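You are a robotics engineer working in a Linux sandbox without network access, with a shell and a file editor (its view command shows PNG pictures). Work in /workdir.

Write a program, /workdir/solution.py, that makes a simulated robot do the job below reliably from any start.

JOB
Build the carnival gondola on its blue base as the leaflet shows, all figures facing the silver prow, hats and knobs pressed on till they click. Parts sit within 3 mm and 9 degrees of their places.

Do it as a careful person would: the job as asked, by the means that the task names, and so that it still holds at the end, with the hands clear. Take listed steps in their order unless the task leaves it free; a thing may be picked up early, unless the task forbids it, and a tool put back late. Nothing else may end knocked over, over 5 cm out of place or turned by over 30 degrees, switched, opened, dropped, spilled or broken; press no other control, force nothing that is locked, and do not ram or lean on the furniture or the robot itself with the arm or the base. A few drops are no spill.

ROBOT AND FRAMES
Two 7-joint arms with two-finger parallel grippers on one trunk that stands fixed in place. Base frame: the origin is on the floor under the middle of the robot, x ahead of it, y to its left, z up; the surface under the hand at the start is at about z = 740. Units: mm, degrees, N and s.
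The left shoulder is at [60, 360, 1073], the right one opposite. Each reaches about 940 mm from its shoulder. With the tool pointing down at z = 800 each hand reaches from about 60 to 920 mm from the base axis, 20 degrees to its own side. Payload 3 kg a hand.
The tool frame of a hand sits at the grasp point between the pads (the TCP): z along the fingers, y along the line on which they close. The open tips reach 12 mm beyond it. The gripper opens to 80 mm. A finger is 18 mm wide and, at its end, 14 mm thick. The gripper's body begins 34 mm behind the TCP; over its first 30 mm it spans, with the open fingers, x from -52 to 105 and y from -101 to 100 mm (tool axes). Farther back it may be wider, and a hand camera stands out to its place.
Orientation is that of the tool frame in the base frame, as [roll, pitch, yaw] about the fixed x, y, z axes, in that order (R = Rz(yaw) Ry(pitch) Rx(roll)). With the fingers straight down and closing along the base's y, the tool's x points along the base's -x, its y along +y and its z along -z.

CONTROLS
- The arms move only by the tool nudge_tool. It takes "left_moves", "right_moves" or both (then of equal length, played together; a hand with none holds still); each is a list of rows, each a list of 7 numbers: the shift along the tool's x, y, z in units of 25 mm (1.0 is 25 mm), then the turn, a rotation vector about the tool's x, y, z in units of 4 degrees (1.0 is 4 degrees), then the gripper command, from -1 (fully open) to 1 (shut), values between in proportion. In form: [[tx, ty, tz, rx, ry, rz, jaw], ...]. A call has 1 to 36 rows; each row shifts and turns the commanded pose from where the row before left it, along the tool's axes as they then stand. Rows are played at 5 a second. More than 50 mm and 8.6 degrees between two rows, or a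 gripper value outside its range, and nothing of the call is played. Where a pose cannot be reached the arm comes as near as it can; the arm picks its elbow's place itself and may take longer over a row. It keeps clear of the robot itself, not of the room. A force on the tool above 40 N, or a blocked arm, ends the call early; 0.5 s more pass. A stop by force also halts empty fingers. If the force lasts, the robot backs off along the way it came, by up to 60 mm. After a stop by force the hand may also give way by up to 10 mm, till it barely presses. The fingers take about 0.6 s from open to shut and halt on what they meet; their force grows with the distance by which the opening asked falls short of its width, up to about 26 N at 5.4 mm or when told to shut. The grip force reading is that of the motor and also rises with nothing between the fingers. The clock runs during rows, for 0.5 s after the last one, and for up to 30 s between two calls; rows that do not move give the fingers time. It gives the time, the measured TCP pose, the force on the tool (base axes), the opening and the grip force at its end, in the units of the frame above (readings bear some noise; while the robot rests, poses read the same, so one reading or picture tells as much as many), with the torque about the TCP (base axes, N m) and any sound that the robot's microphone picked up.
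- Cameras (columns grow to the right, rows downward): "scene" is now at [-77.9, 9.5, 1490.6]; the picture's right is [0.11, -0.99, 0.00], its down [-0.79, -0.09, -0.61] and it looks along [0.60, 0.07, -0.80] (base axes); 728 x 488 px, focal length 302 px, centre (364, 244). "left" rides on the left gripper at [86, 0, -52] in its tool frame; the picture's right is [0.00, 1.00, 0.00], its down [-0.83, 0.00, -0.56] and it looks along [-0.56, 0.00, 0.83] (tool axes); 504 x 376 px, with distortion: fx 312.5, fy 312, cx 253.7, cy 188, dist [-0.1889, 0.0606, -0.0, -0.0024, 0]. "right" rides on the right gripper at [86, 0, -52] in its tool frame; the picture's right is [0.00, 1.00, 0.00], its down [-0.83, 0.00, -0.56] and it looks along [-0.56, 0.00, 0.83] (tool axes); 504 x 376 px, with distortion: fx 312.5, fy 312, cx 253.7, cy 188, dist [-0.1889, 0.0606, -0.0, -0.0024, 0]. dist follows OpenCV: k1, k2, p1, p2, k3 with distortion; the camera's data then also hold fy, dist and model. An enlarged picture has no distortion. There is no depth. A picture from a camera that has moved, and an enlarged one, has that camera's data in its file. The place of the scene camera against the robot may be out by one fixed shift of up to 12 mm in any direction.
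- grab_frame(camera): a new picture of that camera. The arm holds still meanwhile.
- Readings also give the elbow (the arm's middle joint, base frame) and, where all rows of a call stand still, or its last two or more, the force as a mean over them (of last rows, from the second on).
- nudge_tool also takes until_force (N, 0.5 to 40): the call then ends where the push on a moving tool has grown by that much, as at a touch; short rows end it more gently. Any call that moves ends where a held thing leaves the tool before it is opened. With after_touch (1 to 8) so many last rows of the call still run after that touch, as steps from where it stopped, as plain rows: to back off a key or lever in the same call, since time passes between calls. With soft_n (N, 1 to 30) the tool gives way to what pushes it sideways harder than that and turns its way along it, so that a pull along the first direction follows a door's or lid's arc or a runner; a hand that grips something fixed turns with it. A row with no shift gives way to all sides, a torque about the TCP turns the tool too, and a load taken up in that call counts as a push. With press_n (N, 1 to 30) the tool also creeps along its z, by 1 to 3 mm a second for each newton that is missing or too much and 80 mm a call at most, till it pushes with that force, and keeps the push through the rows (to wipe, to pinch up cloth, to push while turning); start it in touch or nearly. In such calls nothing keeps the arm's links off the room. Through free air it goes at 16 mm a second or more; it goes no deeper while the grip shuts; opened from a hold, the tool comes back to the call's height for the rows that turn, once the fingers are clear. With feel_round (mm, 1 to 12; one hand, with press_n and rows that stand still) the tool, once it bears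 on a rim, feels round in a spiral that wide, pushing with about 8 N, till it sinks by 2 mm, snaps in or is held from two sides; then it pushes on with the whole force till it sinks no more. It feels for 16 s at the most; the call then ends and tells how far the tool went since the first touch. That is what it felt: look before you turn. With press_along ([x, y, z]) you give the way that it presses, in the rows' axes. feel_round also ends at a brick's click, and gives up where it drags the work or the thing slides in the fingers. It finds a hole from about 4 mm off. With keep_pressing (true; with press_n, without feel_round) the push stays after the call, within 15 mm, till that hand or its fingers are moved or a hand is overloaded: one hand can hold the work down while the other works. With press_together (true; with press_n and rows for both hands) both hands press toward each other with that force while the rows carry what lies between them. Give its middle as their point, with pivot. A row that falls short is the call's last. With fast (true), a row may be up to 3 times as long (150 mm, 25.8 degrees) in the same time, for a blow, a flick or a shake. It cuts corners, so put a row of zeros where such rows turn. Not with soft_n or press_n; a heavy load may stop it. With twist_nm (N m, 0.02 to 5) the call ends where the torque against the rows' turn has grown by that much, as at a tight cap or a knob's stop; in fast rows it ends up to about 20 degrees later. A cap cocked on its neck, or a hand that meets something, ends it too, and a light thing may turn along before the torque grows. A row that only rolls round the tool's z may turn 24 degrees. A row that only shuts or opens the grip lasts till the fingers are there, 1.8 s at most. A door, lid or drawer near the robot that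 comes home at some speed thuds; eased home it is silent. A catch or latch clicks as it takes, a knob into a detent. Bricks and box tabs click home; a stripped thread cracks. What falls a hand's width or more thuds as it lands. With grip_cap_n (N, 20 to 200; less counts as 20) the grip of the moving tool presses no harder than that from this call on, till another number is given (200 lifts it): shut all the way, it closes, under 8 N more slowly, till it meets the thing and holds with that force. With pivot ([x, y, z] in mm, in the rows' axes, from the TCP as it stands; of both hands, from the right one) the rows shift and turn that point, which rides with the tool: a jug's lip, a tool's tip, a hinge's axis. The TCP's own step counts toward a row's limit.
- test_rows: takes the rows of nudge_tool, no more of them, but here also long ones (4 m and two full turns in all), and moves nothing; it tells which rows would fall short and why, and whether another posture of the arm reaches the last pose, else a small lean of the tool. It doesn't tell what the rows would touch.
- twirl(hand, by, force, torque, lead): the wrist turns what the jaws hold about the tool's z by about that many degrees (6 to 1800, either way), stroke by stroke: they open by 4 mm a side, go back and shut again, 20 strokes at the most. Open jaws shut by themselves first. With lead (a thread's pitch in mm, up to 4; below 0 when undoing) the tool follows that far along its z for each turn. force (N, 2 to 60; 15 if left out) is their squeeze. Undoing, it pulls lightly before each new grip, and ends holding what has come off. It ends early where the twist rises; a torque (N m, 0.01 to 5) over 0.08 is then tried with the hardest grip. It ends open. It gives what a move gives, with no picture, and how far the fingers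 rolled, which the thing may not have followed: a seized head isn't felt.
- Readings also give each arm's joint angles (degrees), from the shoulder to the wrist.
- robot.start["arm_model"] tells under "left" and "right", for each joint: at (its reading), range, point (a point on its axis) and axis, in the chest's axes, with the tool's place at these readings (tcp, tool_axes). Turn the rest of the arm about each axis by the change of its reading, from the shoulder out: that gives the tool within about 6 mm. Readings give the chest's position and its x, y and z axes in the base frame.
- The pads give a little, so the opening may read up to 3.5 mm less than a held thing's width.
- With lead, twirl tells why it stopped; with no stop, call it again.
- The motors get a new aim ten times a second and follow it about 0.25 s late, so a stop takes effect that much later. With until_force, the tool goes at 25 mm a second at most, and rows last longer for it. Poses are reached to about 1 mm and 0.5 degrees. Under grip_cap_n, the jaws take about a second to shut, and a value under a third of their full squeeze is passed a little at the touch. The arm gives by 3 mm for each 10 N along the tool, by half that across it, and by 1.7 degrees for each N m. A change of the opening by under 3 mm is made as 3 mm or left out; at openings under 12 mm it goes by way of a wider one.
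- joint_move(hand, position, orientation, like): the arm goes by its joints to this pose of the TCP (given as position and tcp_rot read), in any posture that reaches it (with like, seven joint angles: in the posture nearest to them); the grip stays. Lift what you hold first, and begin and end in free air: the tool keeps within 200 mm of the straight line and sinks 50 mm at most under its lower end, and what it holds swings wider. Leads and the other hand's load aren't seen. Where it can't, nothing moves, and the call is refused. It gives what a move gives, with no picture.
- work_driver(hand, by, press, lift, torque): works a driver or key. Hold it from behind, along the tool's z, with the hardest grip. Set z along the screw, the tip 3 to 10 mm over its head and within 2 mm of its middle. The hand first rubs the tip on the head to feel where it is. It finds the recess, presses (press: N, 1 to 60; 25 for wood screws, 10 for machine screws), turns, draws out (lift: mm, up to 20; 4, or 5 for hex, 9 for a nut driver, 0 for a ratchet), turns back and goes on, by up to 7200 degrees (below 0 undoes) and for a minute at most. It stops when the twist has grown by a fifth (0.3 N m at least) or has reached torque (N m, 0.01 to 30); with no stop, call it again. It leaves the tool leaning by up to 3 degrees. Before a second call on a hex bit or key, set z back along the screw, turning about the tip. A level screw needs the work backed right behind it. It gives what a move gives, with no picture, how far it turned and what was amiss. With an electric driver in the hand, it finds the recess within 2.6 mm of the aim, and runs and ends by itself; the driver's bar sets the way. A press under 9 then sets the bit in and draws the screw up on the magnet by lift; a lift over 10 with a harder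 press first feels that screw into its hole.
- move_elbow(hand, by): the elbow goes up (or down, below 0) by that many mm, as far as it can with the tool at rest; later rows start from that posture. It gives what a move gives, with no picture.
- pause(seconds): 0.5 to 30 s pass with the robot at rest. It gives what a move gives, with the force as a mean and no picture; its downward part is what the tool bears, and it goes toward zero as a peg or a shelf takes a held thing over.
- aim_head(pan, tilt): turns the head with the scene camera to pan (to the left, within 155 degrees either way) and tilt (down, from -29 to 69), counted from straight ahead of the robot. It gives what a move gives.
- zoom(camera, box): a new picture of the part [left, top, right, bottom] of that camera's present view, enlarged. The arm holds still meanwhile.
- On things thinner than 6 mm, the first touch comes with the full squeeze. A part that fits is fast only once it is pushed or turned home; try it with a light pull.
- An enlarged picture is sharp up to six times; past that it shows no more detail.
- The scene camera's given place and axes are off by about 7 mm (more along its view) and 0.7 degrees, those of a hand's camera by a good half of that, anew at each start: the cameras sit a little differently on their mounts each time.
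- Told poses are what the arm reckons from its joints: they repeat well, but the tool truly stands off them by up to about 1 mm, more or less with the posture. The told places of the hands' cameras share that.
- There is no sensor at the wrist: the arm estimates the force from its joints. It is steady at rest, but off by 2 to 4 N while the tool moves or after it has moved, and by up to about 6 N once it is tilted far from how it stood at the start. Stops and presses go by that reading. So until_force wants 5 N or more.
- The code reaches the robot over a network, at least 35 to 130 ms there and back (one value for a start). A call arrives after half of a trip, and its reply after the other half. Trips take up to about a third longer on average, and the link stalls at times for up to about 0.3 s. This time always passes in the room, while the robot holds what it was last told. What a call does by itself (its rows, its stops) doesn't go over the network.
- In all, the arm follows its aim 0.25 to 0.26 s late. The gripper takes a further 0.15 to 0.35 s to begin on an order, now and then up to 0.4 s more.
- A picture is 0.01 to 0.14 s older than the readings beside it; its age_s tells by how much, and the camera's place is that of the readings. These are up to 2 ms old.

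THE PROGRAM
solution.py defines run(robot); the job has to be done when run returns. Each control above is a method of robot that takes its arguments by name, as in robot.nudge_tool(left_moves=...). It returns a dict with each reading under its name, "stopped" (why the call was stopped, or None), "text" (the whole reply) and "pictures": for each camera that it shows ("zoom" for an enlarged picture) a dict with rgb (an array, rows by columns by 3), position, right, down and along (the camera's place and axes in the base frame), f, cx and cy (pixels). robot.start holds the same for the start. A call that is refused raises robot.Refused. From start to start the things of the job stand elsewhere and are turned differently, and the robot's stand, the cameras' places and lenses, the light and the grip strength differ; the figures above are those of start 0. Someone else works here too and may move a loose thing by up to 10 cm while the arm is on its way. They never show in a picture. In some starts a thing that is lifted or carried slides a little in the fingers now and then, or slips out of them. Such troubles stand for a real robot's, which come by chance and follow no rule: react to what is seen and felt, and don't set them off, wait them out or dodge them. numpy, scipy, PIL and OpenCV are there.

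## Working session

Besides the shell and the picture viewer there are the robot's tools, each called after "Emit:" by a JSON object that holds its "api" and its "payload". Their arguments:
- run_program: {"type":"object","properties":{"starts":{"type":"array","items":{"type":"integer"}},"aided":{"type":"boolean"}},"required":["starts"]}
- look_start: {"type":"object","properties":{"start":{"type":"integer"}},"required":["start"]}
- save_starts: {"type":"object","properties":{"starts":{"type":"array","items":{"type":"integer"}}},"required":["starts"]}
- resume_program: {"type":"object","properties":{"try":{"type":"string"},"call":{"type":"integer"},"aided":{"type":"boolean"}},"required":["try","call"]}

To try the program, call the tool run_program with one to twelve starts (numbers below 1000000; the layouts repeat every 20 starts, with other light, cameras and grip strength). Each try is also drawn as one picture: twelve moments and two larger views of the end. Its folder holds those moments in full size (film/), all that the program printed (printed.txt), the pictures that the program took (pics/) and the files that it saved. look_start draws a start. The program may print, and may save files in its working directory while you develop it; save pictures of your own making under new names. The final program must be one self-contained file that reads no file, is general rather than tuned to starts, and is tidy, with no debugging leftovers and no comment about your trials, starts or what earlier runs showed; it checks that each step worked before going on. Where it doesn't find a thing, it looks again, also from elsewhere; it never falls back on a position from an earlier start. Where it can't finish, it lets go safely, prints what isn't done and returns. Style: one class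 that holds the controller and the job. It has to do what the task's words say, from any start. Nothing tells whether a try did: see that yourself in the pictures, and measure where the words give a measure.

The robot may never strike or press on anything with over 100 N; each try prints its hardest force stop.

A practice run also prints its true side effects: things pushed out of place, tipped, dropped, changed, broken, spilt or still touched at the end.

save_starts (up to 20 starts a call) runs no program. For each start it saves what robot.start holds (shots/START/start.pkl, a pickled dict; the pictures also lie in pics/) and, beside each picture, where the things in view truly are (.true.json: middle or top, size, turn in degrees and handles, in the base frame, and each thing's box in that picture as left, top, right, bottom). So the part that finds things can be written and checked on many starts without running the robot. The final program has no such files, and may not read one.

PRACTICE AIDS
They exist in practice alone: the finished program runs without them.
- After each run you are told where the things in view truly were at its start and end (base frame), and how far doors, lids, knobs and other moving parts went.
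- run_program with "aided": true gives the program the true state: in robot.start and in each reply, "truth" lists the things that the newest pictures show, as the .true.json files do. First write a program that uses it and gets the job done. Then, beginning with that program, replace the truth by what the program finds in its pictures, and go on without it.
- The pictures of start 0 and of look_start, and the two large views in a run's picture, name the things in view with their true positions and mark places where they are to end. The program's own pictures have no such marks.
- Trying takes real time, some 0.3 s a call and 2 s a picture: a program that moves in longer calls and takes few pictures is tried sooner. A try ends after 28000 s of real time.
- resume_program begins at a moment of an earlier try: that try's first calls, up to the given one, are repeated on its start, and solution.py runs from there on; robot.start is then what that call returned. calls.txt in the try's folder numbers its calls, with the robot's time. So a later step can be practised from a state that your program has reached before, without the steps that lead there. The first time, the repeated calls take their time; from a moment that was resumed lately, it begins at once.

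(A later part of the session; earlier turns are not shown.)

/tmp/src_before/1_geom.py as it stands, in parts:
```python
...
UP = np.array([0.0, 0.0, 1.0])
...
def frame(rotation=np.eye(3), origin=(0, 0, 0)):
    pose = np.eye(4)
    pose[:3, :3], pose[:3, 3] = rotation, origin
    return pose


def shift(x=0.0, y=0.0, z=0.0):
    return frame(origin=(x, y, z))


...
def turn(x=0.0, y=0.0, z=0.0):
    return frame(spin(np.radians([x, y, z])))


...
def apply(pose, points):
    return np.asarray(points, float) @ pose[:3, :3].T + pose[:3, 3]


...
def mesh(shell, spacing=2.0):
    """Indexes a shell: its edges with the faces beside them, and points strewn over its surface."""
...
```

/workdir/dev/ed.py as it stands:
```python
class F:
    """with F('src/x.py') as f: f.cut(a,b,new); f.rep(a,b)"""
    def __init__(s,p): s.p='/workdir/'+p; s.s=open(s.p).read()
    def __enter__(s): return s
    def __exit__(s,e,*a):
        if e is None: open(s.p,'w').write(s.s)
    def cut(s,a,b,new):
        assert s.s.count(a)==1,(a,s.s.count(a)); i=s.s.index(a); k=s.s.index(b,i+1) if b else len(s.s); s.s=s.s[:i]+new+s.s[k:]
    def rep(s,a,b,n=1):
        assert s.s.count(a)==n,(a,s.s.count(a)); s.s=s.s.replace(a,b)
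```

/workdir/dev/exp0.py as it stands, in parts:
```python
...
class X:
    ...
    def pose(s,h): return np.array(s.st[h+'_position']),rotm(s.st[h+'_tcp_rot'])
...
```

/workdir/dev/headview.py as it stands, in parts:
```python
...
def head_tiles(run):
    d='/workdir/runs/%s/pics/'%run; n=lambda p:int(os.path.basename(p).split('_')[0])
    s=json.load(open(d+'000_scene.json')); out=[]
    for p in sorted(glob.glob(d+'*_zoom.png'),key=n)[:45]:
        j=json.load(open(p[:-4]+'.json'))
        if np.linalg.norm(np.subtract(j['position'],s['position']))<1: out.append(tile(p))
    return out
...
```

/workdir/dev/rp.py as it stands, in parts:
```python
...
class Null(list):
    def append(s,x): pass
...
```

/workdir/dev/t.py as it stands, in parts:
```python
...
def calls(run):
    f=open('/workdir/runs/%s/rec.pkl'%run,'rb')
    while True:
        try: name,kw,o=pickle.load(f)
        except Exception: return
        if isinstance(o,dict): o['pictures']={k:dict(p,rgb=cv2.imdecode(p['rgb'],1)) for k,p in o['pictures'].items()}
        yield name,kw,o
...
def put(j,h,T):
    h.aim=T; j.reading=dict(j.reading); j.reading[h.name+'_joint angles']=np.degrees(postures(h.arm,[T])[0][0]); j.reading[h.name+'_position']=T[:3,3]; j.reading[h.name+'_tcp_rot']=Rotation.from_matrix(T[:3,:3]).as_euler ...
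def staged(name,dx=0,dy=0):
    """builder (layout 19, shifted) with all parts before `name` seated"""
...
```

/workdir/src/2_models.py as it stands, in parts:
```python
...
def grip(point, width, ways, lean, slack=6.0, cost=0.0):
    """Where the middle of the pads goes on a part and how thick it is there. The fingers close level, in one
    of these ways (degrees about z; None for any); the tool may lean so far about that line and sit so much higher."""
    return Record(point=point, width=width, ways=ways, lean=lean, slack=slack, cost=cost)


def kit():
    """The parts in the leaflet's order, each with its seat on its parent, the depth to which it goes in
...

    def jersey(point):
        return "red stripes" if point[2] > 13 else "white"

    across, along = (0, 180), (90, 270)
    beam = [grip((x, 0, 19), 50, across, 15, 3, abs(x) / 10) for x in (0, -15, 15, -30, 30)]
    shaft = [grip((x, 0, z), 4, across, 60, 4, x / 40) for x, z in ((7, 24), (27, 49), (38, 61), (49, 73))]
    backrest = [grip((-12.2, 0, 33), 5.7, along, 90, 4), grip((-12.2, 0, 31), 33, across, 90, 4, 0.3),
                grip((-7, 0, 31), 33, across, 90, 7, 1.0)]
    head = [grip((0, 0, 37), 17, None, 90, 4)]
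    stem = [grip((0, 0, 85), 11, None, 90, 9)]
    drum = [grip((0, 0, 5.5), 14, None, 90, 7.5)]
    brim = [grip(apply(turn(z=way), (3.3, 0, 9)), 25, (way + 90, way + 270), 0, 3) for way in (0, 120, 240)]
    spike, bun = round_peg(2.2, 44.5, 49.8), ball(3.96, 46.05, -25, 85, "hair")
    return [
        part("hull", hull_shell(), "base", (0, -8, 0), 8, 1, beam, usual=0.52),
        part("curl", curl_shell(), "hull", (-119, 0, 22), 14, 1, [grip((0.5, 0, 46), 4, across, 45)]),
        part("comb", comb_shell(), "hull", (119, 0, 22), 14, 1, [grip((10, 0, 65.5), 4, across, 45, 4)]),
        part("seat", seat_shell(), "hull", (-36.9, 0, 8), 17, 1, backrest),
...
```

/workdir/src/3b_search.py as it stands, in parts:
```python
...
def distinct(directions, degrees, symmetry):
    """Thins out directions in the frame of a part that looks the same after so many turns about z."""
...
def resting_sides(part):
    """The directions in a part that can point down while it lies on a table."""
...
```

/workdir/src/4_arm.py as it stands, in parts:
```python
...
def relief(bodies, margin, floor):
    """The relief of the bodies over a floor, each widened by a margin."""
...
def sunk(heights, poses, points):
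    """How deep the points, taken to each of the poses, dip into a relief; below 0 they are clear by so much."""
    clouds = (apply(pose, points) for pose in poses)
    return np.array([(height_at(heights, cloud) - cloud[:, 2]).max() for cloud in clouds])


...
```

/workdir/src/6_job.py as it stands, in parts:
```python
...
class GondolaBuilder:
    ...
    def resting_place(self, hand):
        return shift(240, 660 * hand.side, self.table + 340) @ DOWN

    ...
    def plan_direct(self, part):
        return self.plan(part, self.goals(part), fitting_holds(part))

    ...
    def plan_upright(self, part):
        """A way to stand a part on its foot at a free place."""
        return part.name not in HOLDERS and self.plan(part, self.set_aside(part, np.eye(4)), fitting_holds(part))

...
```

```bash
cd /workdir && cat dev/t.py; cat dev/rp.py; cat dev/rec.py dev/cases.py dev/main.py; cat dev/mc.py
```

```text
import os,sys,pickle,glob,time,json
import numpy as np, cv2
np.set_printoptions(precision=2,suppress=True,linewidth=200)
for _f in sorted(glob.glob('/workdir/src/*.py')): exec(compile(open(_f).read(),_f,'exec'))
def told(p):
    return frame(Rotation.from_matrix(np.array([p['right'],p['down'],p['along']]).T).as_matrix(),p['position'])
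def toolpose(st,h): return frame(Rotation.from_euler('xyz',st[h+'_tcp_rot'],degrees=True).as_matrix(),st[h+'_position'])
def pv(T): return np.r_[T[:3,3],np.degrees(Rotation.from_matrix(T[:3,:3]).as_rotvec())]
def draw(v,bodies,others=(),sc=1,flip=True,label='',gain=1.0,n=500):
    im=cv2.resize(np.clip(v.rgb[:,:,::-1]*float(gain),0,255).astype(np.uint8),None,fx=sc,fy=sc,interpolation=cv2.INTER_CUBIC)
    for b in bodies:
        P,px,nr=outline(v,b,n)
        for p in ((px+.5)*sc-.5).round().astype(int): im[p[1],p[0]]=(0,255,0)
    if flip: im=np.ascontiguousarray(im[::-1,::-1])
    cv2.putText(im,label,(3,12),0,0.45,(0,255,255),1)
    return im
def sheet(ims,cols,out='/tmp/m.png'):
    h=max(i.shape[0] for i in ims); w=max(i.shape[1] for i in ims)
    M=np.zeros((-(-len(ims)//cols)*h,min(cols,len(ims))*w,3),np.uint8)
    for k,i in enumerate(ims): M[k//cols*h:k//cols*h+i.shape[0],k%cols*w:k%cols*w+i.shape[1]]=i
    cv2.imwrite(out,M)
def rect(v,T,xr,yr,s,grid=10,gain=1.3):
    """picture laid on the xy plane of T, y up"""
    X,Y=np.meshgrid(np.arange(xr[0],xr[1],1/s),np.arange(yr[1],yr[0],-1/s))
    px=project(v,apply(T,np.dstack([X,Y,0*X]))).astype(np.float32)
    im=np.clip(cv2.remap(v.rgb.astype(np.float32),px,None,cv2.INTER_CUBIC)[:,:,::-1]*gain,0,255).astype(np.uint8).copy()
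    if grid:
        for x in range(int(np.ceil(xr[0]/grid))*grid,int(xr[1]),grid):
            cv2.putText(im,str(x),(int((x-xr[0])*s)-6,10),0,.33,(0,255,255),1)
            for y in range(int(np.ceil(yr[0]/grid))*grid,int(yr[1]),grid): cv2.drawMarker(im,(round((x-xr[0])*s),round((yr[1]-y)*s)),(0,255,0),0,3)
        for y in range(int(np.ceil(yr[0]/grid))*grid,int(yr[1]),grid): cv2.putText(im,str(y),(0,int((yr[1]-y)*s)+3),0,.33,(0,255,255),1)
    return im

def calls(run):
    f=open('/workdir/runs/%s/rec.pkl'%run,'rb')
    while True:
        try: name,kw,o=pickle.load(f)
        except Exception: return
        if isinstance(o,dict): o['pictures']={k:dict(p,rgb=cv2.imdecode(p['rgb'],1)) for k,p in o['pictures'].items()}
        yield name,kw,o
class End(BaseException): pass
class Replay:
    class Refused(Exception): pass
    def __init__(s,run): s.it=calls(run); s.start=next(s.it)[2]; s.n=0; s.seen=[]
    def __getattr__(s,name):
        def call(**kw):
            s.n+=1
            try: n,k,o=next(s.it)
            except StopIteration: raise End('log over at %d %s'%(s.n,name))
            if n!=name: raise End('diverged at %d: %s, log has %s'%(s.n,name,n))
            s.seen.append((n,k,o))
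            if isinstance(o,str): raise s.Refused(o)
            s.last=o; return o
        return call
def RUN(k): return '010_start0' if k==0 else '011_start%d'%k if k<11 else '012_start%d'%k
def data(k): return pickle.load(open('/workdir/runs/%s/data.pkl'%RUN(k),'rb'))
TN={'gondola hull':'hull','red seat':'seat','pink lady figure':'lady','purple gentleman figure':'gentleman','striped gondolier figure':'gondolier','silver prow comb':'comb','gold stern curl':'curl','wooden oar':'oar','little lantern':'lantern','red striped pole':'red pole','blue striped pole':'blue pole','straw hat':'straw hat','black hat':'black hat','gold knob':'first knob'}
def mkview(d,scene=()): return make_view(d['rgb'],d['camera'],d['f'],d['centre'],scene,tools=d['tools'])
def ready(k,V=None):
    """builder after get_ready, replayed from the collection run"""
    r=Replay(RUN(k)); j=GondolaBuilder(r); j.travel=lambda *a,**kw:None; it=r.it
    def skip():
        for c in it:
            if c[0]=='joint_move' or (c[0]=='nudge_tool' and np.abs(np.array(list(c[1].values())[0])[:,:6]).max()>1e-6): j.note(c[2]); continue
            yield c
    r.it=skip(); pic=j.picture
    if V is not None: j.picture=lambda *a:(V.append(pic(*a)),V[-1])[1]
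    j.get_ready(); return j
def SHOW(*a): pass
def snap(path):
    st,a=pickle.load(open(path,'rb')); j=GondolaBuilder.__new__(GondolaBuilder); j.__dict__.update(st); j.robot=r=Replay.__new__(Replay); r.n=0; r.seen=[]
    r.it=iter(pickle.load(open(path+'.calls','rb')) if os.path.exists(path+'.calls') else []); return j,a
def thumb(v,bodies=(),w=460,h=345,**kw): return draw(v,bodies,sc=min(w/v.size[0],h/v.size[1]),**kw)
def put(j,h,T):
    h.aim=T; j.reading=dict(j.reading); j.reading[h.name+'_joint angles']=np.degrees(postures(h.arm,[T])[0][0]); j.reading[h.name+'_position']=T[:3,3]; j.reading[h.name+'_tcp_rot']=Rotation.from_matrix(T[:3,:3]).as_euler('xyz',degrees=True)
def staged(name,dx=0,dy=0):
    """builder (layout 19, shifted) with all parts before `name` seated"""
    j,_=snap('/workdir/dev/snap119.pkl'); j.board.mesh=mesh(board_shell(),20); j.board.patch_pose=None; S=shift(dx,dy,0)
    j.set_base(S@j.base.pose); j.leaflet.pose=S@j.leaflet.pose
    for p in j.parts: p.pose=S@p.pose
    for h in j.hands: put(j,h,j.resting_place(h)); h.tried=[]
    for p in j.parts:
        if p.name==name: return j,p
        p.pose=p.parent.pose@p.seat; p.done=True
"""python dev/rp.py RUN names.. : replays a run with its own solution.py; pickles state+arguments of those methods/functions to /tmp/snap/RUN/.
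name! = only when it raises; name+ = also keep the pictures taken inside (third entry); part views are dropped unless name*"""
import os,sys,pickle,copy,shutil
os.environ['OMP_NUM_THREADS']=os.environ['OPENBLAS_NUM_THREADS']='1'
exec(open('/workdir/dev/t.py').read())
run=sys.argv[1]; out='/tmp/snap/'+run; os.makedirs(out,exist_ok=True); os.chdir(out)
G={'__name__':'sol'}; exec(compile(open('/workdir/runs/%s/solution.py'%run).read(),'sol','exec'),G); G['SHOW']=lambda *a:None
r=Replay(run); j=G['GondolaBuilder'](r)
class Null(list):
    def append(s,x): pass
if not any('+' in n for n in sys.argv[2:]): r.seen=Null()
only,todo=G['CASES'].get(int(run.split('start')[-1]),(None,{})); G['sabotage'](j,todo)
if only:
    _add=j.add; j.add=lambda p:_add(p) if p.name in only else None
if '_recognise' not in G:
    _m=open('/workdir/dev/main.py').read(); exec(_m[_m.index('_recognise=recognise'):_m.index('def run(')].replace("'packed'","'tones'"),G)
def dump(a,full):
    keep=[(p,p.views) for p in j.parts if hasattr(p,'views')]
    for p,_ in keep:
        if not (full and any(p is x or p is getattr(x,'part',0) for x in a)): p.views=[]
    s=pickle.dumps(({k:v for k,v in j.__dict__.items() if k!='robot' and not callable(v)},a))
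    for p,v in keep: p.views=v
    return s
def hook(name,flags,f):
    def g(*a):
        nm=[getattr(getattr(x,'part',x),'name') for x in a if isinstance(getattr(getattr(x,'part',x),'name',0),str)]
        path='%04d_%s_%s.pkl'%(r.n,name,'_'.join(nm[:2]).replace(' ','')); s=dump(a,'*' in flags); k=len(r.seen)
        if '!' not in flags: open(path,'wb').write(s)
        try: return f(*a)
        except Exception: open(path,'wb').write(s); raise
        finally:
            if '+' in flags: pickle.dump(r.seen[k:],open(path+'.calls','wb'))
    return g
for n in sys.argv[2:]:
    m=n.rstrip('!+*')
    if m in G: G[m]=hook(m,n,G[m])
    else: setattr(j,m,hook(m,n,getattr(j,m)))
so=sys.stdout; sys.stdout=open('log.txt','w')
try: j.build()
except End as e: print(e,file=so)
except Exception as e: print('exc',e,file=so)
import pickle,time,os,sys,traceback
np.set_printoptions(precision=2,suppress=True,linewidth=220)
def pv(T): return np.r_[T[:3,3],np.degrees(Rotation.from_matrix(T[:3,:3]).as_rotvec())]
class Rec:
    """records all calls; pictures are kept as PNG bytes"""
    def __init__(s,robot):
        s._r=robot; s.start=robot.start; s.Refused=robot.Refused; s._f=open('rec.pkl','wb'); s.n=0; s._put('start',{},robot.start)
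    def _put(s,name,kw,o):
        if isinstance(o,dict):
            o=dict(o); o['pictures']={k:dict(p,rgb=cv2.imencode('.png',np.asarray(p['rgb'],np.uint8),[cv2.IMWRITE_PNG_COMPRESSION,1])[1]) for k,p in (o.get('pictures') or {}).items()}
        pickle.dump((name,kw,o),s._f); s._f.flush()
    def __getattr__(s,name):
        def call(**kw):
            s.n+=1
            try: o=getattr(s._r,name)(**kw)
            except s.Refused as e: s._put(name,kw,str(e)); print('   REFUSED',s.n,name,e); raise
            s._put(name,kw,o); s.last=o
            extra=[l for l in o['text'].split('\n') if l and not l.startswith(('left_','right_','chest','head','t:','stops so far')) and 'joints allow' not in l] if name!='zoom' else []
            if extra: print('   #',s.n,name,extra)
            return o
        return call
CAP=2500
BIASED={}
CASES={}
_N=[0]; os.makedirs('show',exist_ok=True)
def SHOW(views,bodies,label=''):
    ims=[]
    for v in views:
        sc=min(376/v.size[1],700/v.size[0]); im=cv2.resize(np.clip(v.rgb[:,:,::-1]*1.3,0,255).astype(np.uint8),None,fx=sc,fy=sc,interpolation=cv2.INTER_AREA)
        for b,c in zip(bodies,[(0,255,0),(255,255,0),(255,0,255),(255,0,255)]+[(0,255,0)]*20):
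            for p in ((outline(v,b,400)[1]+.5)*sc-.5).round().astype(int): im[min(p[1],im.shape[0]-1),min(p[0],im.shape[1]-1)]=c
        ims.append(np.pad(im[::-1,::-1],[(0,377-im.shape[0]),(0,2),(0,0)]))
    im=np.ascontiguousarray(np.hstack(ims)); _N[0]+=1
    cv2.putText(im,'%d %s %s'%(_N[0],bodies[0].name,label),(3,370),0,.6,(0,255,255),1); cv2.imwrite('show/%03d_%s.png'%(_N[0],bodies[0].name.replace(' ','')),im)
_START=int(os.getcwd().split('start')[-1]) if 'start' in os.getcwd() else -1
_R=np.random.default_rng(abs(_START))
def BIAS(k):
    if k>=BIASED.get(_START,(0,0))[1] or _START not in BIASED: return np.eye(4)
    a=_R.uniform(0,6.3); d=BIASED[_START][0]*np.array([np.cos(a),np.sin(a)]); print('   bias',d); return shift(*d)
def sabotage(j,todo):
    """dev: lets a part fall after it is picked. todo: name -> (height, tilt, roll) at a free place, or ('seat', height, dx, dy), or a list of such"""
    pick=j.pick; todo={k:v if isinstance(v,list) else [v] for k,v in todo.items()}
    def g(part,plan):
        if todo.get(part.name) and todo[part.name][0][0]=='hull':
            s=todo[part.name].pop(0); hull=j.parts[0]; old=[(p,p.pose) for p in j.parts]; hull.measured=False
            j.locate([hull]); P=j.plan_direct(hull); pick(hull,P); P.goal=j.base.pose@hull.seat@shift(s[1],s[2],s[4])@turn(z=s[3]); j.set_down(hull,P)
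            for p,x in old: p.pose=x
            print('Trouble: SABOTAGE hull')
        pick(part,plan); hand=plan.hand
        if not todo.get(part.name): return
        s=todo[part.name].pop(0)
        if s[0]=='belief':
            C=j.base.pose@shift(s[1],s[2])@turn(z=s[3])@inv(j.base.pose); j.set_base(C@j.base.pose); plan.goal=C@plan.goal
            for p in j.parts:
                if p is not part and p.pose is not None and apply(p.pose,p.mesh.corners)[:,2].min()>j.table+5: p.pose=C@p.pose
            print('Trouble: SABOTAGE belief'); return
        if s[0]=='seat': tool=shift(s[2],s[3],part.depth+s[1])@j.goals(part)[0]@inv(hand.hold) if 0 else shift(s[2],s[3],part.depth+s[1])@plan.goal@inv(hand.hold)
        elif s[0]=='here': tool=shift(s[2],s[3],s[1])@hand.aim
        else:
            T=np.array([shift(*p+s[0]*UP)@turn(z=w)@DOWN@turn(y=s[1])@turn(x=s[2]) for p in j.free_places(part)[:1] for w in range(10,360,40)])
            tool=T[postures(hand.arm,T)[1].argmin()]
        j.travel(hand,tool); hand.load=None; j.set_jaw(hand,60); j.forget(part); raise RuntimeError('SABOTAGE '+part.name)
    j.pick=g
_recognise=recognise
def recognise(views,part,reach,ground):
    a=[Record(**{**{k:x for k,x in vars(v).items() if k not in('packed','eye','grippers')},'scene':[body_at(b,b.pose) for b in v.scene if b.pose is not None]}) for v in views],part.name,part.pose,reach,ground
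    r=_recognise(views,part,reach,ground)
    if r[0]<CLEARLY or r[1][2,2]<.97:
        os.makedirs('recog',exist_ok=True); pickle.dump((*a,r),open('recog/%03d_%s.pkl'%(len(os.listdir('recog')),part.name.replace(' ','')),'wb'))
    return r
def run(robot):
    sys.stdout=open('log.txt','w',buffering=1); cv2.setNumThreads(1)
    j=GondolaBuilder(Rec(robot)); only,todo=CASES.get(_START,(None,{}))
    sabotage(j,todo)
    if only:
        add=j.add; j.add=lambda p:add(p) if p.name in only else None
    note=j.note
    def capped(r):
        if time.process_time()>CAP: raise KeyboardInterrupt('CPU CAP')
        note(r)
    j.note=capped
    try: j.build()
    except (Exception,KeyboardInterrupt): traceback.print_exc(file=sys.stdout)
    print('END not done:',[p.name for p in j.parts if not p.done and (not only or p.name in only)],'t',j.reading['t'],'cpu %.0f'%time.process_time())
    sys.stdout=sys.__stdout__; print(' '*3000)
"""python dev/mc.py seed count : how often a fallen part near the gondola cannot be gripped"""
import os
os.environ['OMP_NUM_THREADS']=os.environ['OPENBLAS_NUM_THREADS']='1'
exec(open('/workdir/dev/t.py').read())
def fallen(name,rng,xr=(-200,260),yr=(-70,150)):
    j,part=staged(name,*[(0,0),(50,-100),(100,0),(0,50)][rng.integers(4)])
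    j.leaflet.pose=j.base.pose@shift(rng.uniform(-70,70),rng.uniform(165,215),-27)@turn(z=90+rng.uniform(-15,15))
    sides=resting_sides(part); G=relief([j.board,j.base],0,j.table); A=relief(j.things(part),0,j.table)
    while True:
        side=sides[rng.integers(name not in('straw hat','black hat'),len(sides))]
        P=j.base.pose@shift(rng.uniform(*xr),rng.uniform(*yr),0)@turn(z=rng.uniform(0,360))@frame(Rotation.align_vectors([-UP],[side])[0].as_matrix())@shift(*-part.mesh.middle)
        pts=np.r_[part.mesh.corners,part.mesh.skin]; P=shift(z=sunk(G,[P],pts)[0])@P; c=apply(P,pts)
        if abs(height_at(G,apply(P,part.mesh.middle))-c[:,2].min())<1 and sunk(A,[P],pts)[0]<.1: part.pose=P; return j,part
def can(j,part,holds):
    outer,inner=j.reliefs(),j.reliefs(part); holds=sorted(holds,key=lambda h:slant(h[0]))
    holds=[h for h in holds if sunk(outer[4],[h[0]],PALM_PROBES[::4])[0]+4<h[1].slack]
    if not holds: return False
    E=np.minimum(*[j.effort(h,np.array([t for t,_ in holds]),outer) for h in j.hands])
    return any(e<12 and j.room(t,g,outer,inner) for e,(t,g) in zip(E,holds))
def touch(j,part):
    inner=j.reliefs(part); c=apply(part.pose,part.mesh.skin); top=c[c[:,2]>c[:,2].max()-2].mean(0)
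    T=np.array([shift(*top)@turn(z=w)@on_tips(lean) for w in range(0,360,15) for lean in range(-60,61,10)])
    T=T[np.maximum(sunk(inner[4],T,PALM_PROBES)+4,sunk(inner[2],T,finger_probes(0))+1)<0]
    return len(T)>0 and np.minimum(*[j.effort(h,T,inner) for h in j.hands]).min()<12
if __name__=='__main__':
  rng=np.random.default_rng(int(sys.argv[1]))
  for name in ('comb','lantern','gentleman','straw hat','black hat','oar','blue pole','second knob'):
    R=[];t=time.time()
    for k in range(int(sys.argv[2])):
        j,part=fallen(name,rng); a=can(j,part,hauling_holds(part)); b=a or can(j,part,hauling_holds(part,range(-60,61,10))); c=b or touch(j,part); R.append((a,b,c))
        if not b: print('    ',name,apply(inv(j.base.pose),middle_of(part)).round(),'touch'*int(c),flush=True)
    print(name,np.mean(R,0),round(time.time()-t),flush=True)
```

```bash
cd /workdir && ls runs/031_start223/pics/*.png | sed 's/.*\///; s/_zoom.png//' | sort -n | tr '\n' ' '; echo; python - <<'E'
import re
L=[l.split() for l in open('runs/031_start223/calls.txt')]
s=''
for l in L:
    if int(l[0])%25==0: s+='\n%s(%s) '%(l[0],l[1])
    s+={'zoom':'Z','joint_move':'J','nudge_tool':'n','pause':'p'}.get(l[3],'?')
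print(s)
E
cat runs/031_start223/pics/977_zoom.json; sed -n 88,100p src/2_models.py
```

```text
000_left.png 000_right.png 000_scene.png 001 008 012 015 016 020 021 022 032 035 039 040 043 044 045 051 052 054 055 056 057 058 063 064 065 070 071 075 076 077 078 082 083 086 087 088 089 093 094 097 103 108 109 110 111 114 116 117 121 126 129 135 139 143 149 162 163 164 167 168 174 175 186 203 204 205 206 209 210 211 212 218 219 220 221 226 239 240 241 242 246 247 248 249 254 255 256 257 264 288 291 296 302 305 308 311 315 321 322 323 324 325 326 331 334 344 353 357 362 363 364 365 366 367 372 376 384 400 403 408 424 427 433 448 451 461 477 484 489 508 526 527 530 531 536 537 543 562 563 566 567 572 573 584 597 598 601 602 607 608 617 628 629 632 633 638 639 651 669 670 673 674 679 680 692 710 711 712 713 716 717 718 719 724 725 726 727 734 747 748 749 750 753 754 755 756 761 762 763 764 775 789 790 791 792 795 796 797 798 803 804 805 806 814 827 828 831 832 838 839 856 878 882 892 905 906 909 910 915 916 928 929 930 931 935 936 937 938 941 944 952 968 971 977 993 996 1001 1017 1021 1026 1043 1046 1055 1072 1079 1084 1096 1097 1098 1099 1100 1101 1107 1111 1116 1132 1135 1140 
ZJJJnpZnpZnpZZnpZZZJJJJJ
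25(29.7) npZnpZnpZZnpZZZJJJpZZZZZZ
50(47.4) ZJJpZZZJJpZZJpZZZZJpZZJpZ
75(120.7) ZZZJpZZJpZJJJpZJJpZZZZJpZ
100(150.3) ZZJJpZJJpZJpZJJJpZJpZJJpZ
125(201.2) nJnpZnnnnJJnJJpZZZnpZZnnn
150(240.0) pZZnnJJJJJnpZnnnnJJJJnJJJ
175(281.1) npZZZZnpZZZZnnnpZZZZnJnpZ
200(309.8) nnnnJJnnJnpZZZZnpZZZZnnnp
225(340.5) ZZZZnJJnpZnnnnJJJnJJJJJnn
250(392.5) nnnJnpZJpZnJnpZnJnpZJpZJp
275(428.9) ZJpZJpZJJJpZZZZZZJJnpZJpZ
300(522.7) nJJJJJnpZnnnnJJnpZJpZJJJp
325(563.2) ZZZZZZJJJpZJJpZnJJJnpZnnn
350(613.2) nJJnnnnnJnpZJpZnJnpZnnnnJ
375(668.8) JnnnnnJnpZJpZnJnpZnnnnJJn
400(723.2) nnnnJnpZJpZnJJJJJnpZnnnnJ
425(775.6) JnnnnnJnpZJJJJJpZnJnpZnnn
450(835.3) nJJJJnnnnnJJnpZnnnnJJJnJJ
475(883.3) nJJJnpZZnpZZnnnpZZnJJnpZn
500(922.7) nnnJJJnJJJnJJJnpZZnpZZnnn
525(963.4) pZZnnJJJJJnpZnnnnJJJnJJnp
550(1003.5) ZZnpZZnnnpZZnJJnJnpZnnnnJ
575(1041.8) JJJJpZZnpZZnnnpZZnJnnnnnn
600(1078.0) JnpZnnnJJJnJJJJnJJnpZZnpZ
625(1113.7) ZnnnpZZnJnnnnnnJnpZnnnJJJ
650(1155.0) nJJJJnJJnpZZZZnpZZZZnnnpZ
675(1185.9) ZZZnnJJnpZnnnnJJJJnJpZZZZ
700(1218.2) npZZZZnnnpZZZZnnJJJnJJnpZ
725(1251.2) nnnnJJJnJJnpZZZZnpZZZZnnn
750(1288.3) pZZZZnJJnJnpZnnnnJJJnJJJp
775(1323.9) ZZnpZZnnnpZZJJJnJnnnnnnnJ
800(1365.6) JnpZnnnJJJnJJJJJJnnnnnJnp
825(1406.2) ZJpZnJJJJJJnpZnnnnJJJnJJJ
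850(1449.5) pZZnpZZnnnpZZnJnnnnnnJnpZ
875(1482.4) ZZZJpZZZZJpZJpZnJJJJnpZnn
900(1525.8) nnJJJnnnnnJnpZJpZnJnpZnnn
925(1577.8) nJJJnnnnnJnpZJpZnJnpZnnnn
950(1630.0) JJJnnnnnJnpZJpZnJnpZnnnnJ
975(1682.4) JJJnnnnnJnpZJpZnJJJJJnpZn
1000(1734.6) nnnJJJnnnnnJnpZJJJJJpZnJn
1025(1791.8) pZnnnnJJJJJJpZZZZZZJJJnpZ
1050(1829.6) JpZnJnpZnnnnJJJnnnnnJnpZJ
1075(1883.8) pZnJnpZnnnnJJJnnnnnJJJJ
{"position": [417.5, 333.4, 858.4], "right": [0.6455, -0.7637, -0.0035], "down": [-0.6309, -0.5358, 0.5612], "along": [-0.4305, -0.36, -0.8277], "f": 891.6, "cx": 254.6, "cy": -20.0, "age_s": 0.023}                       (16.6, 40.6), (-9, 13), (-8, 13)], "oak")


def seat_shell():
    return (post([(28, 31.3, 0), (30, 33.3, 1.3), (30, 33.3, 12)], "red") + square_peg(12, 3)
            + block(5.7, 32.9, 12, 40.2, "red", -12.2) + block(5.8, 33.4, 40.2, 42.7, "gold", -12.2))


def lantern_shell():
    lamp = [(6.8, 27), (6.8, 28.3), (6.5, 28.3), (6.5, 40.2), (7.45, 40.2), (7.45, 41.8), (1.3, 47.6)]
    return post([(4, 4, 0), (6, 6, 1.5), (6, 6, 27)], "gold") + lathe(lamp, "gold")
```

```bash
cd /workdir && P=runs/031_start223/pics; python mont.py /tmp/m.png 6 -0.62 $(for n in 264 288 291 296 302 305 308 311 315 331 334 344 353 357 372 376 384 400 403 408 424 427 433 448 451 461 477 484 489 508; do echo $P/${n}_zoom.png; done); cat mont.py
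```

```text
import sys, cv2, numpy as np
# usage: mont.py out cols scale files...
out, cols, sc = sys.argv[1], int(sys.argv[2]), float(sys.argv[3])
ims=[cv2.imread(f) for f in sys.argv[4:]]
if sc<0: sc=-sc; ims=[np.ascontiguousarray(i[::-1,::-1]) for i in ims]
ims=[cv2.resize(i,None,fx=sc,fy=sc,interpolation=cv2.INTER_AREA if sc<1 else cv2.INTER_CUBIC) for i in ims]
h=max(i.shape[0] for i in ims); w=max(i.shape[1] for i in ims)
rows=(len(ims)+cols-1)//cols
M=np.zeros((rows*h,cols*w,3),np.uint8)
for k,(i,f) in enumerate(zip(ims,sys.argv[4:])):
    i=i.copy(); cv2.putText(i,f.split('/')[-1][:-4],(3,12),0,0.4,(0,255,255),1)
    M[k//cols*h:k//cols*h+i.shape[0],k%cols*w:k%cols*w+i.shape[1]]=i
cv2.imwrite(out,M)
```

View /tmp/m.png

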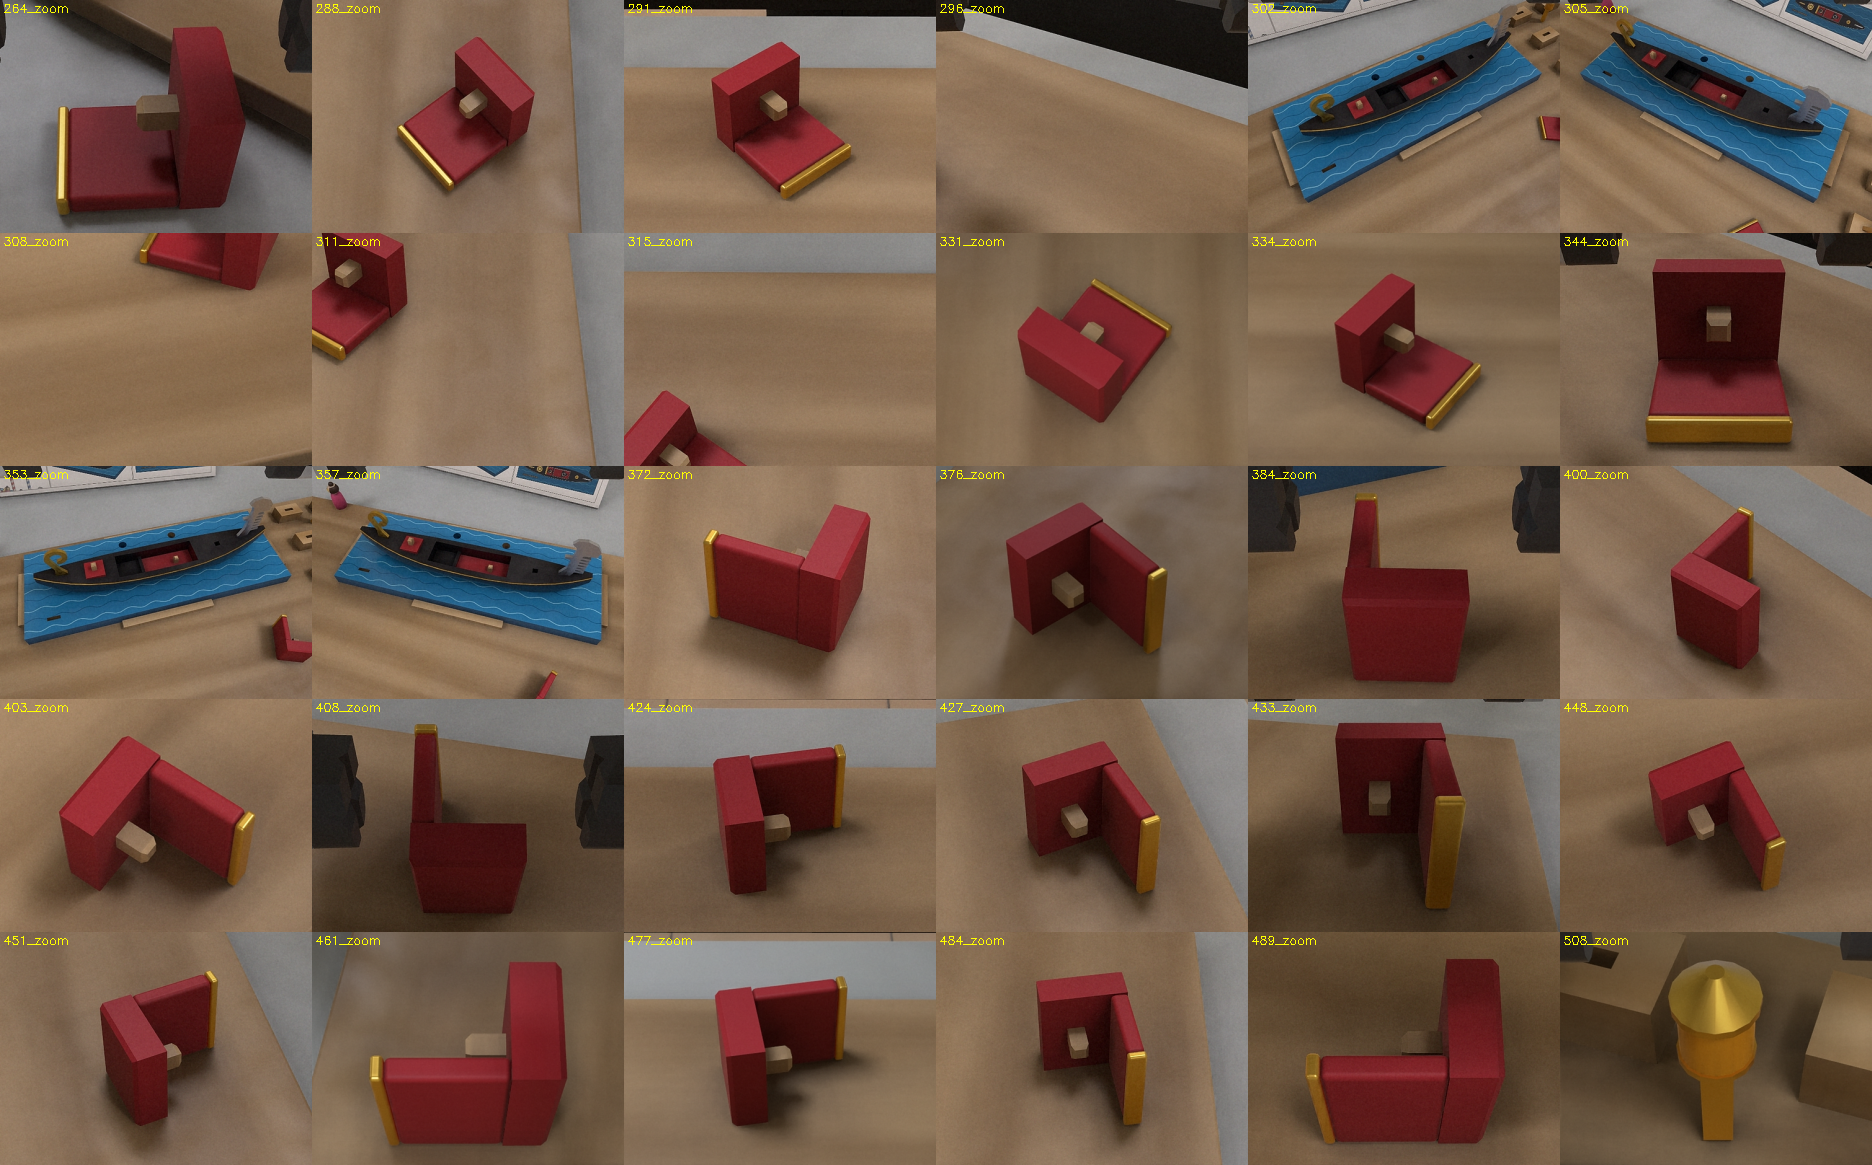

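```bash
cd /workdir && cat > dev/ev_side.py <<'E'
import os
os.environ['OMP_NUM_THREADS']=os.environ['OPENBLAS_NUM_THREADS']='1'
exec(open('/workdir/dev/t.py').read())
j,part=staged('seat',0,50)
print(j.base.pose[:3,3], resting_sides(part))
def lay(j,part,side,x,y,way,dz=0):
    P=shift(x,y,800)@turn(z=way)@frame(Rotation.align_vectors([-UP],[side])[0].as_matrix())@shift(*-part.mesh.middle)
    G=relief([j.board,j.base],0,j.table)
    return shift(z=dz+sunk(G,[P],np.r_[part.mesh.corners,part.mesh.skin])[0])@P
for side in ([0,1,0],[0,-1,0]):
  for dz in (0,0.7):
    for x,y in ((343,271),(343,-130)):
        R=[]
        for way in range(0,360,45):
            part.pose=lay(j,part,side,x,y,way,dz)
            a=j.plan_direct(part); b=j.plan_upright(part)
            R.append('%s/%s'%tuple('%.1f'%p.cost if p else '-' for p in (a,b)))
        print(side,dz,x,y,R,flush=True)
E
time python dev/ev_side.py
```

```text
Traceback (most recent call last):
  File "/workdir/dev/ev_side.py", line 4, in <module>
    j,part=staged('seat',0,50)
           ~~~~~~^^^^^^^^^^^^^
  File "<string>", line 81, in staged
  File "/workdir/src/6_job.py", line 172, in resting_place
    return shift(240, 660 * hand.side, self.table + 340) @ DOWN
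                            ^^^^^^^^^
AttributeError: 'types.SimpleNamespace' object has no attribute 'side'

real	0m0.627s
user	0m0.449s
sys	0m0.108s
```

```bash
cd /workdir && python - <<'E'
exec(open('dev/ed.py').read())
with F('dev/t.py') as f:
    f.rep("    for h in j.hands: put(j,h,j.resting_place(h)); h.tried=[]\n","""    fresh=kit()
    for p,q in zip(j.parts,fresh):
        for k,v in vars(q).items():
            if k not in ('pose','parent'): setattr(p,k,v)
    for h,o in zip(j.hands,j.hands[::-1]): h.other=o; h.side=np.sign(h.arm.points[0,1])
    for h in j.hands: put(j,h,j.resting_place(h)); h.tried=[]
""")
E
time python dev/ev_side.py
```

```text
[532.59  30.3  765.48] [array([-0., -0., -1.]), array([-1.,  0., -0.]), array([0.78, 0.  , 0.62]), array([ 0.,  1., -0.]), array([ 0., -1., -0.]), array([ 0.79, -0.  , -0.61])]
[0, 1, 0] 0 343 271 ['-/-', '-/-', '-/-', '-/-', '-/-', '-/-', '-/-', '-/-']
[0, 1, 0] 0 343 -130 ['-/-', '-/-', '-/-', '-/-', '-/-', '-/-', '-/-', '-/-']
[0, 1, 0] 0.7 343 271 ['-/-', '-/-', '-/-', '-/-', '-/-', '-/-', '-/-', '-/-']
[0, 1, 0] 0.7 343 -130 ['-/-', '-/-', '-/-', '-/-', '-/-', '-/-', '-/-', '-/-']
[0, -1, 0] 0 343 271 ['-/-', '-/-', '-/-', '-/-', '-/-', '-/-', '-/-', '-/-']
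[0, -1, 0] 0 343 -130 ['-/-', '-/-', '-/-', '-/-', '-/-', '-/-', '-/-', '-/-']
[0, -1, 0] 0.7 343 271 ['-/-', '-/-', '-/-', '-/-', '-/-', '-/-', '-/-', '-/-']
[0, -1, 0] 0.7 343 -130 ['-/-', '-/-', '-/-', '-/-', '-/-', '-/-', '-/-', '-/-']
real	0m14.916s
user	0m14.709s
sys	0m0.164s
```

```bash
cd /workdir && nproc && cat > dev/ev_cover.py <<'E'
"""python dev/ev_cover.py count names.. : chain of moves for each part on each resting side"""
import os
os.environ['OMP_NUM_THREADS']=os.environ['OPENBLAS_NUM_THREADS']='1'
exec(open('/workdir/dev/t.py').read())
def lay(j,part,side,x,y,way):
    P=shift(x,y,800)@turn(z=way)@frame(Rotation.align_vectors([-UP],[side])[0].as_matrix())@shift(*-part.mesh.middle)
    G=relief([j.board,j.base],0,j.table)
    return shift(z=sunk(G,[P],np.r_[part.mesh.corners,part.mesh.skin])[0])@P
def sides(part):
    hull,weight=ConvexHull(part.mesh.corners),part.mesh.skin.mean(0)
    normals,heights=hull.equations[:,:3],-hull.equations@np.r_[weight,1]
    feet=np.c_[weight+normals*heights[:,None],np.ones(len(heights))]
    stable=np.flatnonzero((feet@hull.equations.T).max(1)<0.05)
    return distinct([*normals[stable[np.argsort(heights[stable])]]],40,part.symmetry)
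def chain(j,part):
    s=''
    for _ in range(3):
        for k,pl in zip('DUHXC',(j.plan_direct,j.plan_upright,j.plan_haul,j.plan_handover,j.plan_clear)):
            p=pl(part)
            if p: break
        else: return s+'!'
        s+=k
        if k in 'DX': return s
        part.pose=shift(z=-0.7)@p.goal
    return s+'!'
if __name__=='__main__':
  rng=np.random.default_rng(1)
  for name in sys.argv[2:]:
    for side in sides(staged(name)[1]):
        R=[];t=time.time()
        for k in range(int(sys.argv[1])):
            j,part=staged(name,*[(0,0),(50,-100),(100,0),(0,50)][k%4])
            for p in j.parts:
                if not p.done: p.pose=None
            x,y,_=apply(j.base.pose,(rng.uniform(-300,200),rng.uniform(-190,-130),0))
            part.pose=lay(j,part,side,x,y,rng.uniform(0,360)); R.append(chain(j,part))
        print(name,side,R,round(time.time()-t),flush=True)
E
(python dev/ev_cover.py 3 seat hull curl comb > /tmp/c1.txt 2>&1 &  python dev/ev_cover.py 3 lantern gondolier lady gentleman > /tmp/c2.txt 2>&1 & python dev/ev_cover.py 3 "straw hat" "black hat" > /tmp/c3.txt 2>&1 & python dev/ev_cover.py 3 oar "red pole" "blue pole" "first knob" "second knob" > /tmp/c4.txt 2>&1 & wait); cat /tmp/c[1-4].txt
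```

```text
2
Still running in the background as job /tmp/bash_jobs.1000/8f3c7f492fe6 (pid 6807).
```

```bash
cat /tmp/c[1-4].txt
```

```text
seat [-1.  0. -0.] ['UD', 'UD', 'HUD'] 40
seat [0.78 0.   0.62] ['X', 'X', 'X'] 55
seat [ 0.  1. -0.] ['HHH!', 'HHH!', 'HHH!'] 168
seat [-0. -0. -1.] ['D', 'D', 'D'] 5
seat [ 0. -1. -0.] ['HHH!', 'HHH!', 'HHH!'] 157
seat [ 0.79 -0.   -0.61] ['D', 'D', 'D'] 5
hull [-0. -0. -1.] ['D', 'D', 'D'] 4
hull [-0.01  0.95 -0.31] ['X', 'X', 'X'] 38
hull [-0.01 -0.95 -0.31] ['X', 'X', 'X'] 29
hull [-0.    0.66  0.75] ['X', 'X', 'X'] 46
hull [-0.   -0.66  0.75] ['X', 'X', 'X'] 51
hull [0. 0. 1.] ['X', 'X', 'X'] 18
curl [ 0. -1. -0.] ['X', 'X', 'X'] 24
curl [-0.  1. -0.] ['X', 'X', 'X'] 22
curl [-0.99  0.   -0.13] ['D', 'D', 'D'] 3
curl [ 0.99  0.   -0.14] ['D', 'D', 'D'] 3
curl [0.05 0.   1.  ] ['X', 'X', 'X'] 9
curl [ 0.  0. -1.] ['D', 'D', 'D'] 3
comb [-0.  1. -0.] ['X', 'X', 'X'] 29
comb [ 0. -1. -0.] ['X', 'X', 'X'] 27
comb [ 0.99 -0.   -0.15] ['D', 'D', 'HD'] 9
comb [-1.    0.   -0.02] ['HD', 'D', 'D'] 10
comb [ 0.34 -0.    0.94] ['X', 'X', 'X'] 11
lantern [ 0.98  0.13 -0.13] ['D', 'D', 'D'] 7
lantern [ 0.79 -0.61 -0.1 ] ['HD', 'D', 'D'] 19
lantern [0. 0. 1.] ['X', 'X', 'X'] 68
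lantern [-0. -0. -1.] ['D', 'D', 'D'] 14
gondolier [-0.99 -0.13  0.04] ['D', 'D', 'D'] 6
gondolier [-0.79  0.61  0.04] ['D', 'D', 'D'] 6
gondolier [-0.64 -0.77  0.05] ['D', 'HUD', 'D'] 28
gondolier [-0.13  0.99  0.04] ['UD', 'UD', 'UD'] 11
gondolier [ 0.13 -0.99  0.04] ['UD', 'UD', 'UD'] 12
gondolier [0.58 0.81 0.06] ['UD', 'HUD', 'UD'] 40
gondolier [1.   0.   0.05] ['UD', 'UD', 'UD'] 11
gondolier [ 0.  0. -1.] ['D', 'D', 'D'] 8
gondolier [-0. -0.  1.] ['X', 'X', 'X'] 28
lady [-0.98 -0.17  0.05] ['HUD', 'UD', 'HUD'] 75
lady [-0.61 -0.79  0.04] ['UD', 'UD', 'UD'] 21
lady [-0.79  0.61  0.04] ['UD', 'UD', 'UD'] 20
lady [-0.13  0.99  0.04] ['UD', 'UD', 'UD'] 19
lady [ 0.13 -0.99  0.04] ['UD', 'UD', 'UD'] 29
lady [0.61 0.79 0.04] ['UD', 'UD', 'HUD'] 45
lady [ 1.   -0.07  0.04] ['UD', 'HUD', 'UD'] 47
lady [-0. -0.  1.] ['X', 'X', 'X'] 26
lady [ 0.  0. -1.] ['D', 'D', 'D'] 17
gentleman [-0.98  0.17  0.05] ['UD', 'HUD', 'HUD'] 70
gentleman [-0.61  0.79  0.04] ['UD', 'HUD', 'HUD'] 69
gentleman [-0.79 -0.61  0.04] ['HUD', 'UD', 'UD'] 36
gentleman [-0.13 -0.99  0.04] ['UD', 'UD', 'UD'] 12
gentleman [0.13 0.99 0.04] ['D', 'HD', 'D'] 20
gentleman [ 0.61 -0.79  0.04] ['UD', 'UD', 'HUD'] 27
gentleman [1.   0.07 0.04] ['UD', 'UD', 'UD'] 7
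gentleman [-0. -0.  1.] ['X', 'X', 'X'] 18
gentleman [ 0.  0. -1.] ['D', 'D', 'D'] 6
straw hat [-0. -0. -1.] ['D', 'D', 'D'] 5
straw hat [0. 0. 1.] ['X', 'X', 'X'] 21
straw hat [ 0.65 -0.5   0.57] ['X', 'X', 'X'] 23
black hat [ 0. -0. -1.] ['D', 'D', 'D'] 5
black hat [0. 0. 1.] ['X', 'X', 'X'] 23
black hat [ 0.41 -0.72  0.56] ['X', 'X', 'X'] 22
black hat [-0.5  -0.87  0.  ] ['X', 'X', 'X'] 38
oar [ 0.  1. -0.] ['X', 'X', 'X'] 28
oar [ 0. -1. -0.] ['X', 'X', 'X'] 27
oar [-0.74 -0.    0.67] ['X', 'X', 'X'] 21
oar [ 0.84 -0.   -0.55] ['D', 'D', 'D'] 13
red pole [ 0.92  0.38 -0.  ] ['D', 'D', 'D'] 6
red pole [ 0.  0. -1.] ['D', 'D', 'D'] 9
red pole [-0. -0.  1.] ['X', 'X', 'X'] 62
blue pole [ 0.92  0.38 -0.  ] ['D', 'D', 'D'] 4
blue pole [ 0.  0. -1.] ['D', 'D', 'D'] 7
blue pole [-0. -0.  1.] ['X', 'X', 'X'] 54
first knob [ 0.  0. -1.] ['D', 'D', 'D'] 7
first knob [-0.61 -0.79  0.  ] ['D', 'D', 'D'] 4
first knob [-0.43 -0.56 -0.7 ] ['D', 'D', 'D'] 5
first knob [-0.  0.  1.] ['X', 'X', 'X'] 218
second knob [ 0.  0. -1.] ['D', 'D', 'D'] 7
second knob [-0.61 -0.79  0.  ] ['D', 'D', 'D'] 5
second knob [-0.43 -0.56 -0.7 ] ['D', 'D', 'D'] 5
second knob [-0.  0.  1.] ['CCC!', 'CCC!', 'X'] 438
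```

```bash
cd /workdir && python - <<'E'
exec(open('dev/ed.py').read())
with F('src/2_models.py') as f:
    f.rep("""                grip((-7, 0, 31), 33, across, 90, 7, 1.0)]
""","""                grip((-7, 0, 31), 33, across, 90, 7, 1.0)]
    backrest += [grip((-12.2, y, 34), 5.7, along, 90, 4, 1.0) for y in (-8, 8)]
""")
E
time python dev/ev_side.py; python dev/ev_cover.py 3 seat
```

```text
[532.59  30.3  765.48] [array([-0., -0., -1.]), array([-1.,  0., -0.]), array([0.78, 0.  , 0.62]), array([ 0.,  1., -0.]), array([ 0., -1., -0.]), array([ 0.79, -0.  , -0.61])]
[0, 1, 0] 0 343 271 ['-/5.3', '-/-', '-/-', '-/4.6', '-/4.1', '-/-', '-/-', '-/-']
[0, 1, 0] 0 343 -130 ['-/4.1', '-/4.1', '-/4.2', '-/6.1', '-/4.3', '-/5.5', '-/4.7', '-/4.1']
[0, 1, 0] 0.7 343 271 ['-/5.0', '-/-', '-/-', '-/4.7', '-/4.1', '-/-', '-/-', '-/-']
[0, 1, 0] 0.7 343 -130 ['-/4.1', '-/4.1', '-/4.2', '-/6.1', '-/4.3', '-/5.5', '-/4.3', '-/4.1']
[0, -1, 0] 0 343 271 ['-/4.2', '-/4.1', '-/-', '-/-', '-/-', '-/-', '-/-', '-/4.8']
[0, -1, 0] 0 343 -130 ['-/4.5', '-/4.3', '-/4.7', '-/4.3', '-/4.2', '-/4.1', '-/4.3', '-/6.0']
[0, -1, 0] 0.7 343 271 ['-/4.2', '-/4.1', '-/-', '-/-', '-/-', '-/-', '-/-', '-/4.8']
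[0, -1, 0] 0.7 343 -130 ['-/4.5', '-/4.3', '-/4.3', '-/4.3', '-/4.2', '-/4.1', '-/4.3', '-/6.0']
seat [-1.  0. -0.] ['UD', 'UD', 'HUD'] 19
seat [0.78 0.   0.62] ['X', 'X', 'X'] 29
seat [ 0.  1. -0.] ['UD', 'UD', 'UD'] 6
seat [-0. -0. -1.] ['D', 'D', 'D'] 3
seat [ 0. -1. -0.] ['UD', 'UD', 'UD'] 5
seat [ 0.79 -0.   -0.61] ['D', 'D', 'D'] 3
real	0m41.329s
user	0m40.723s
sys	0m0.213s
```

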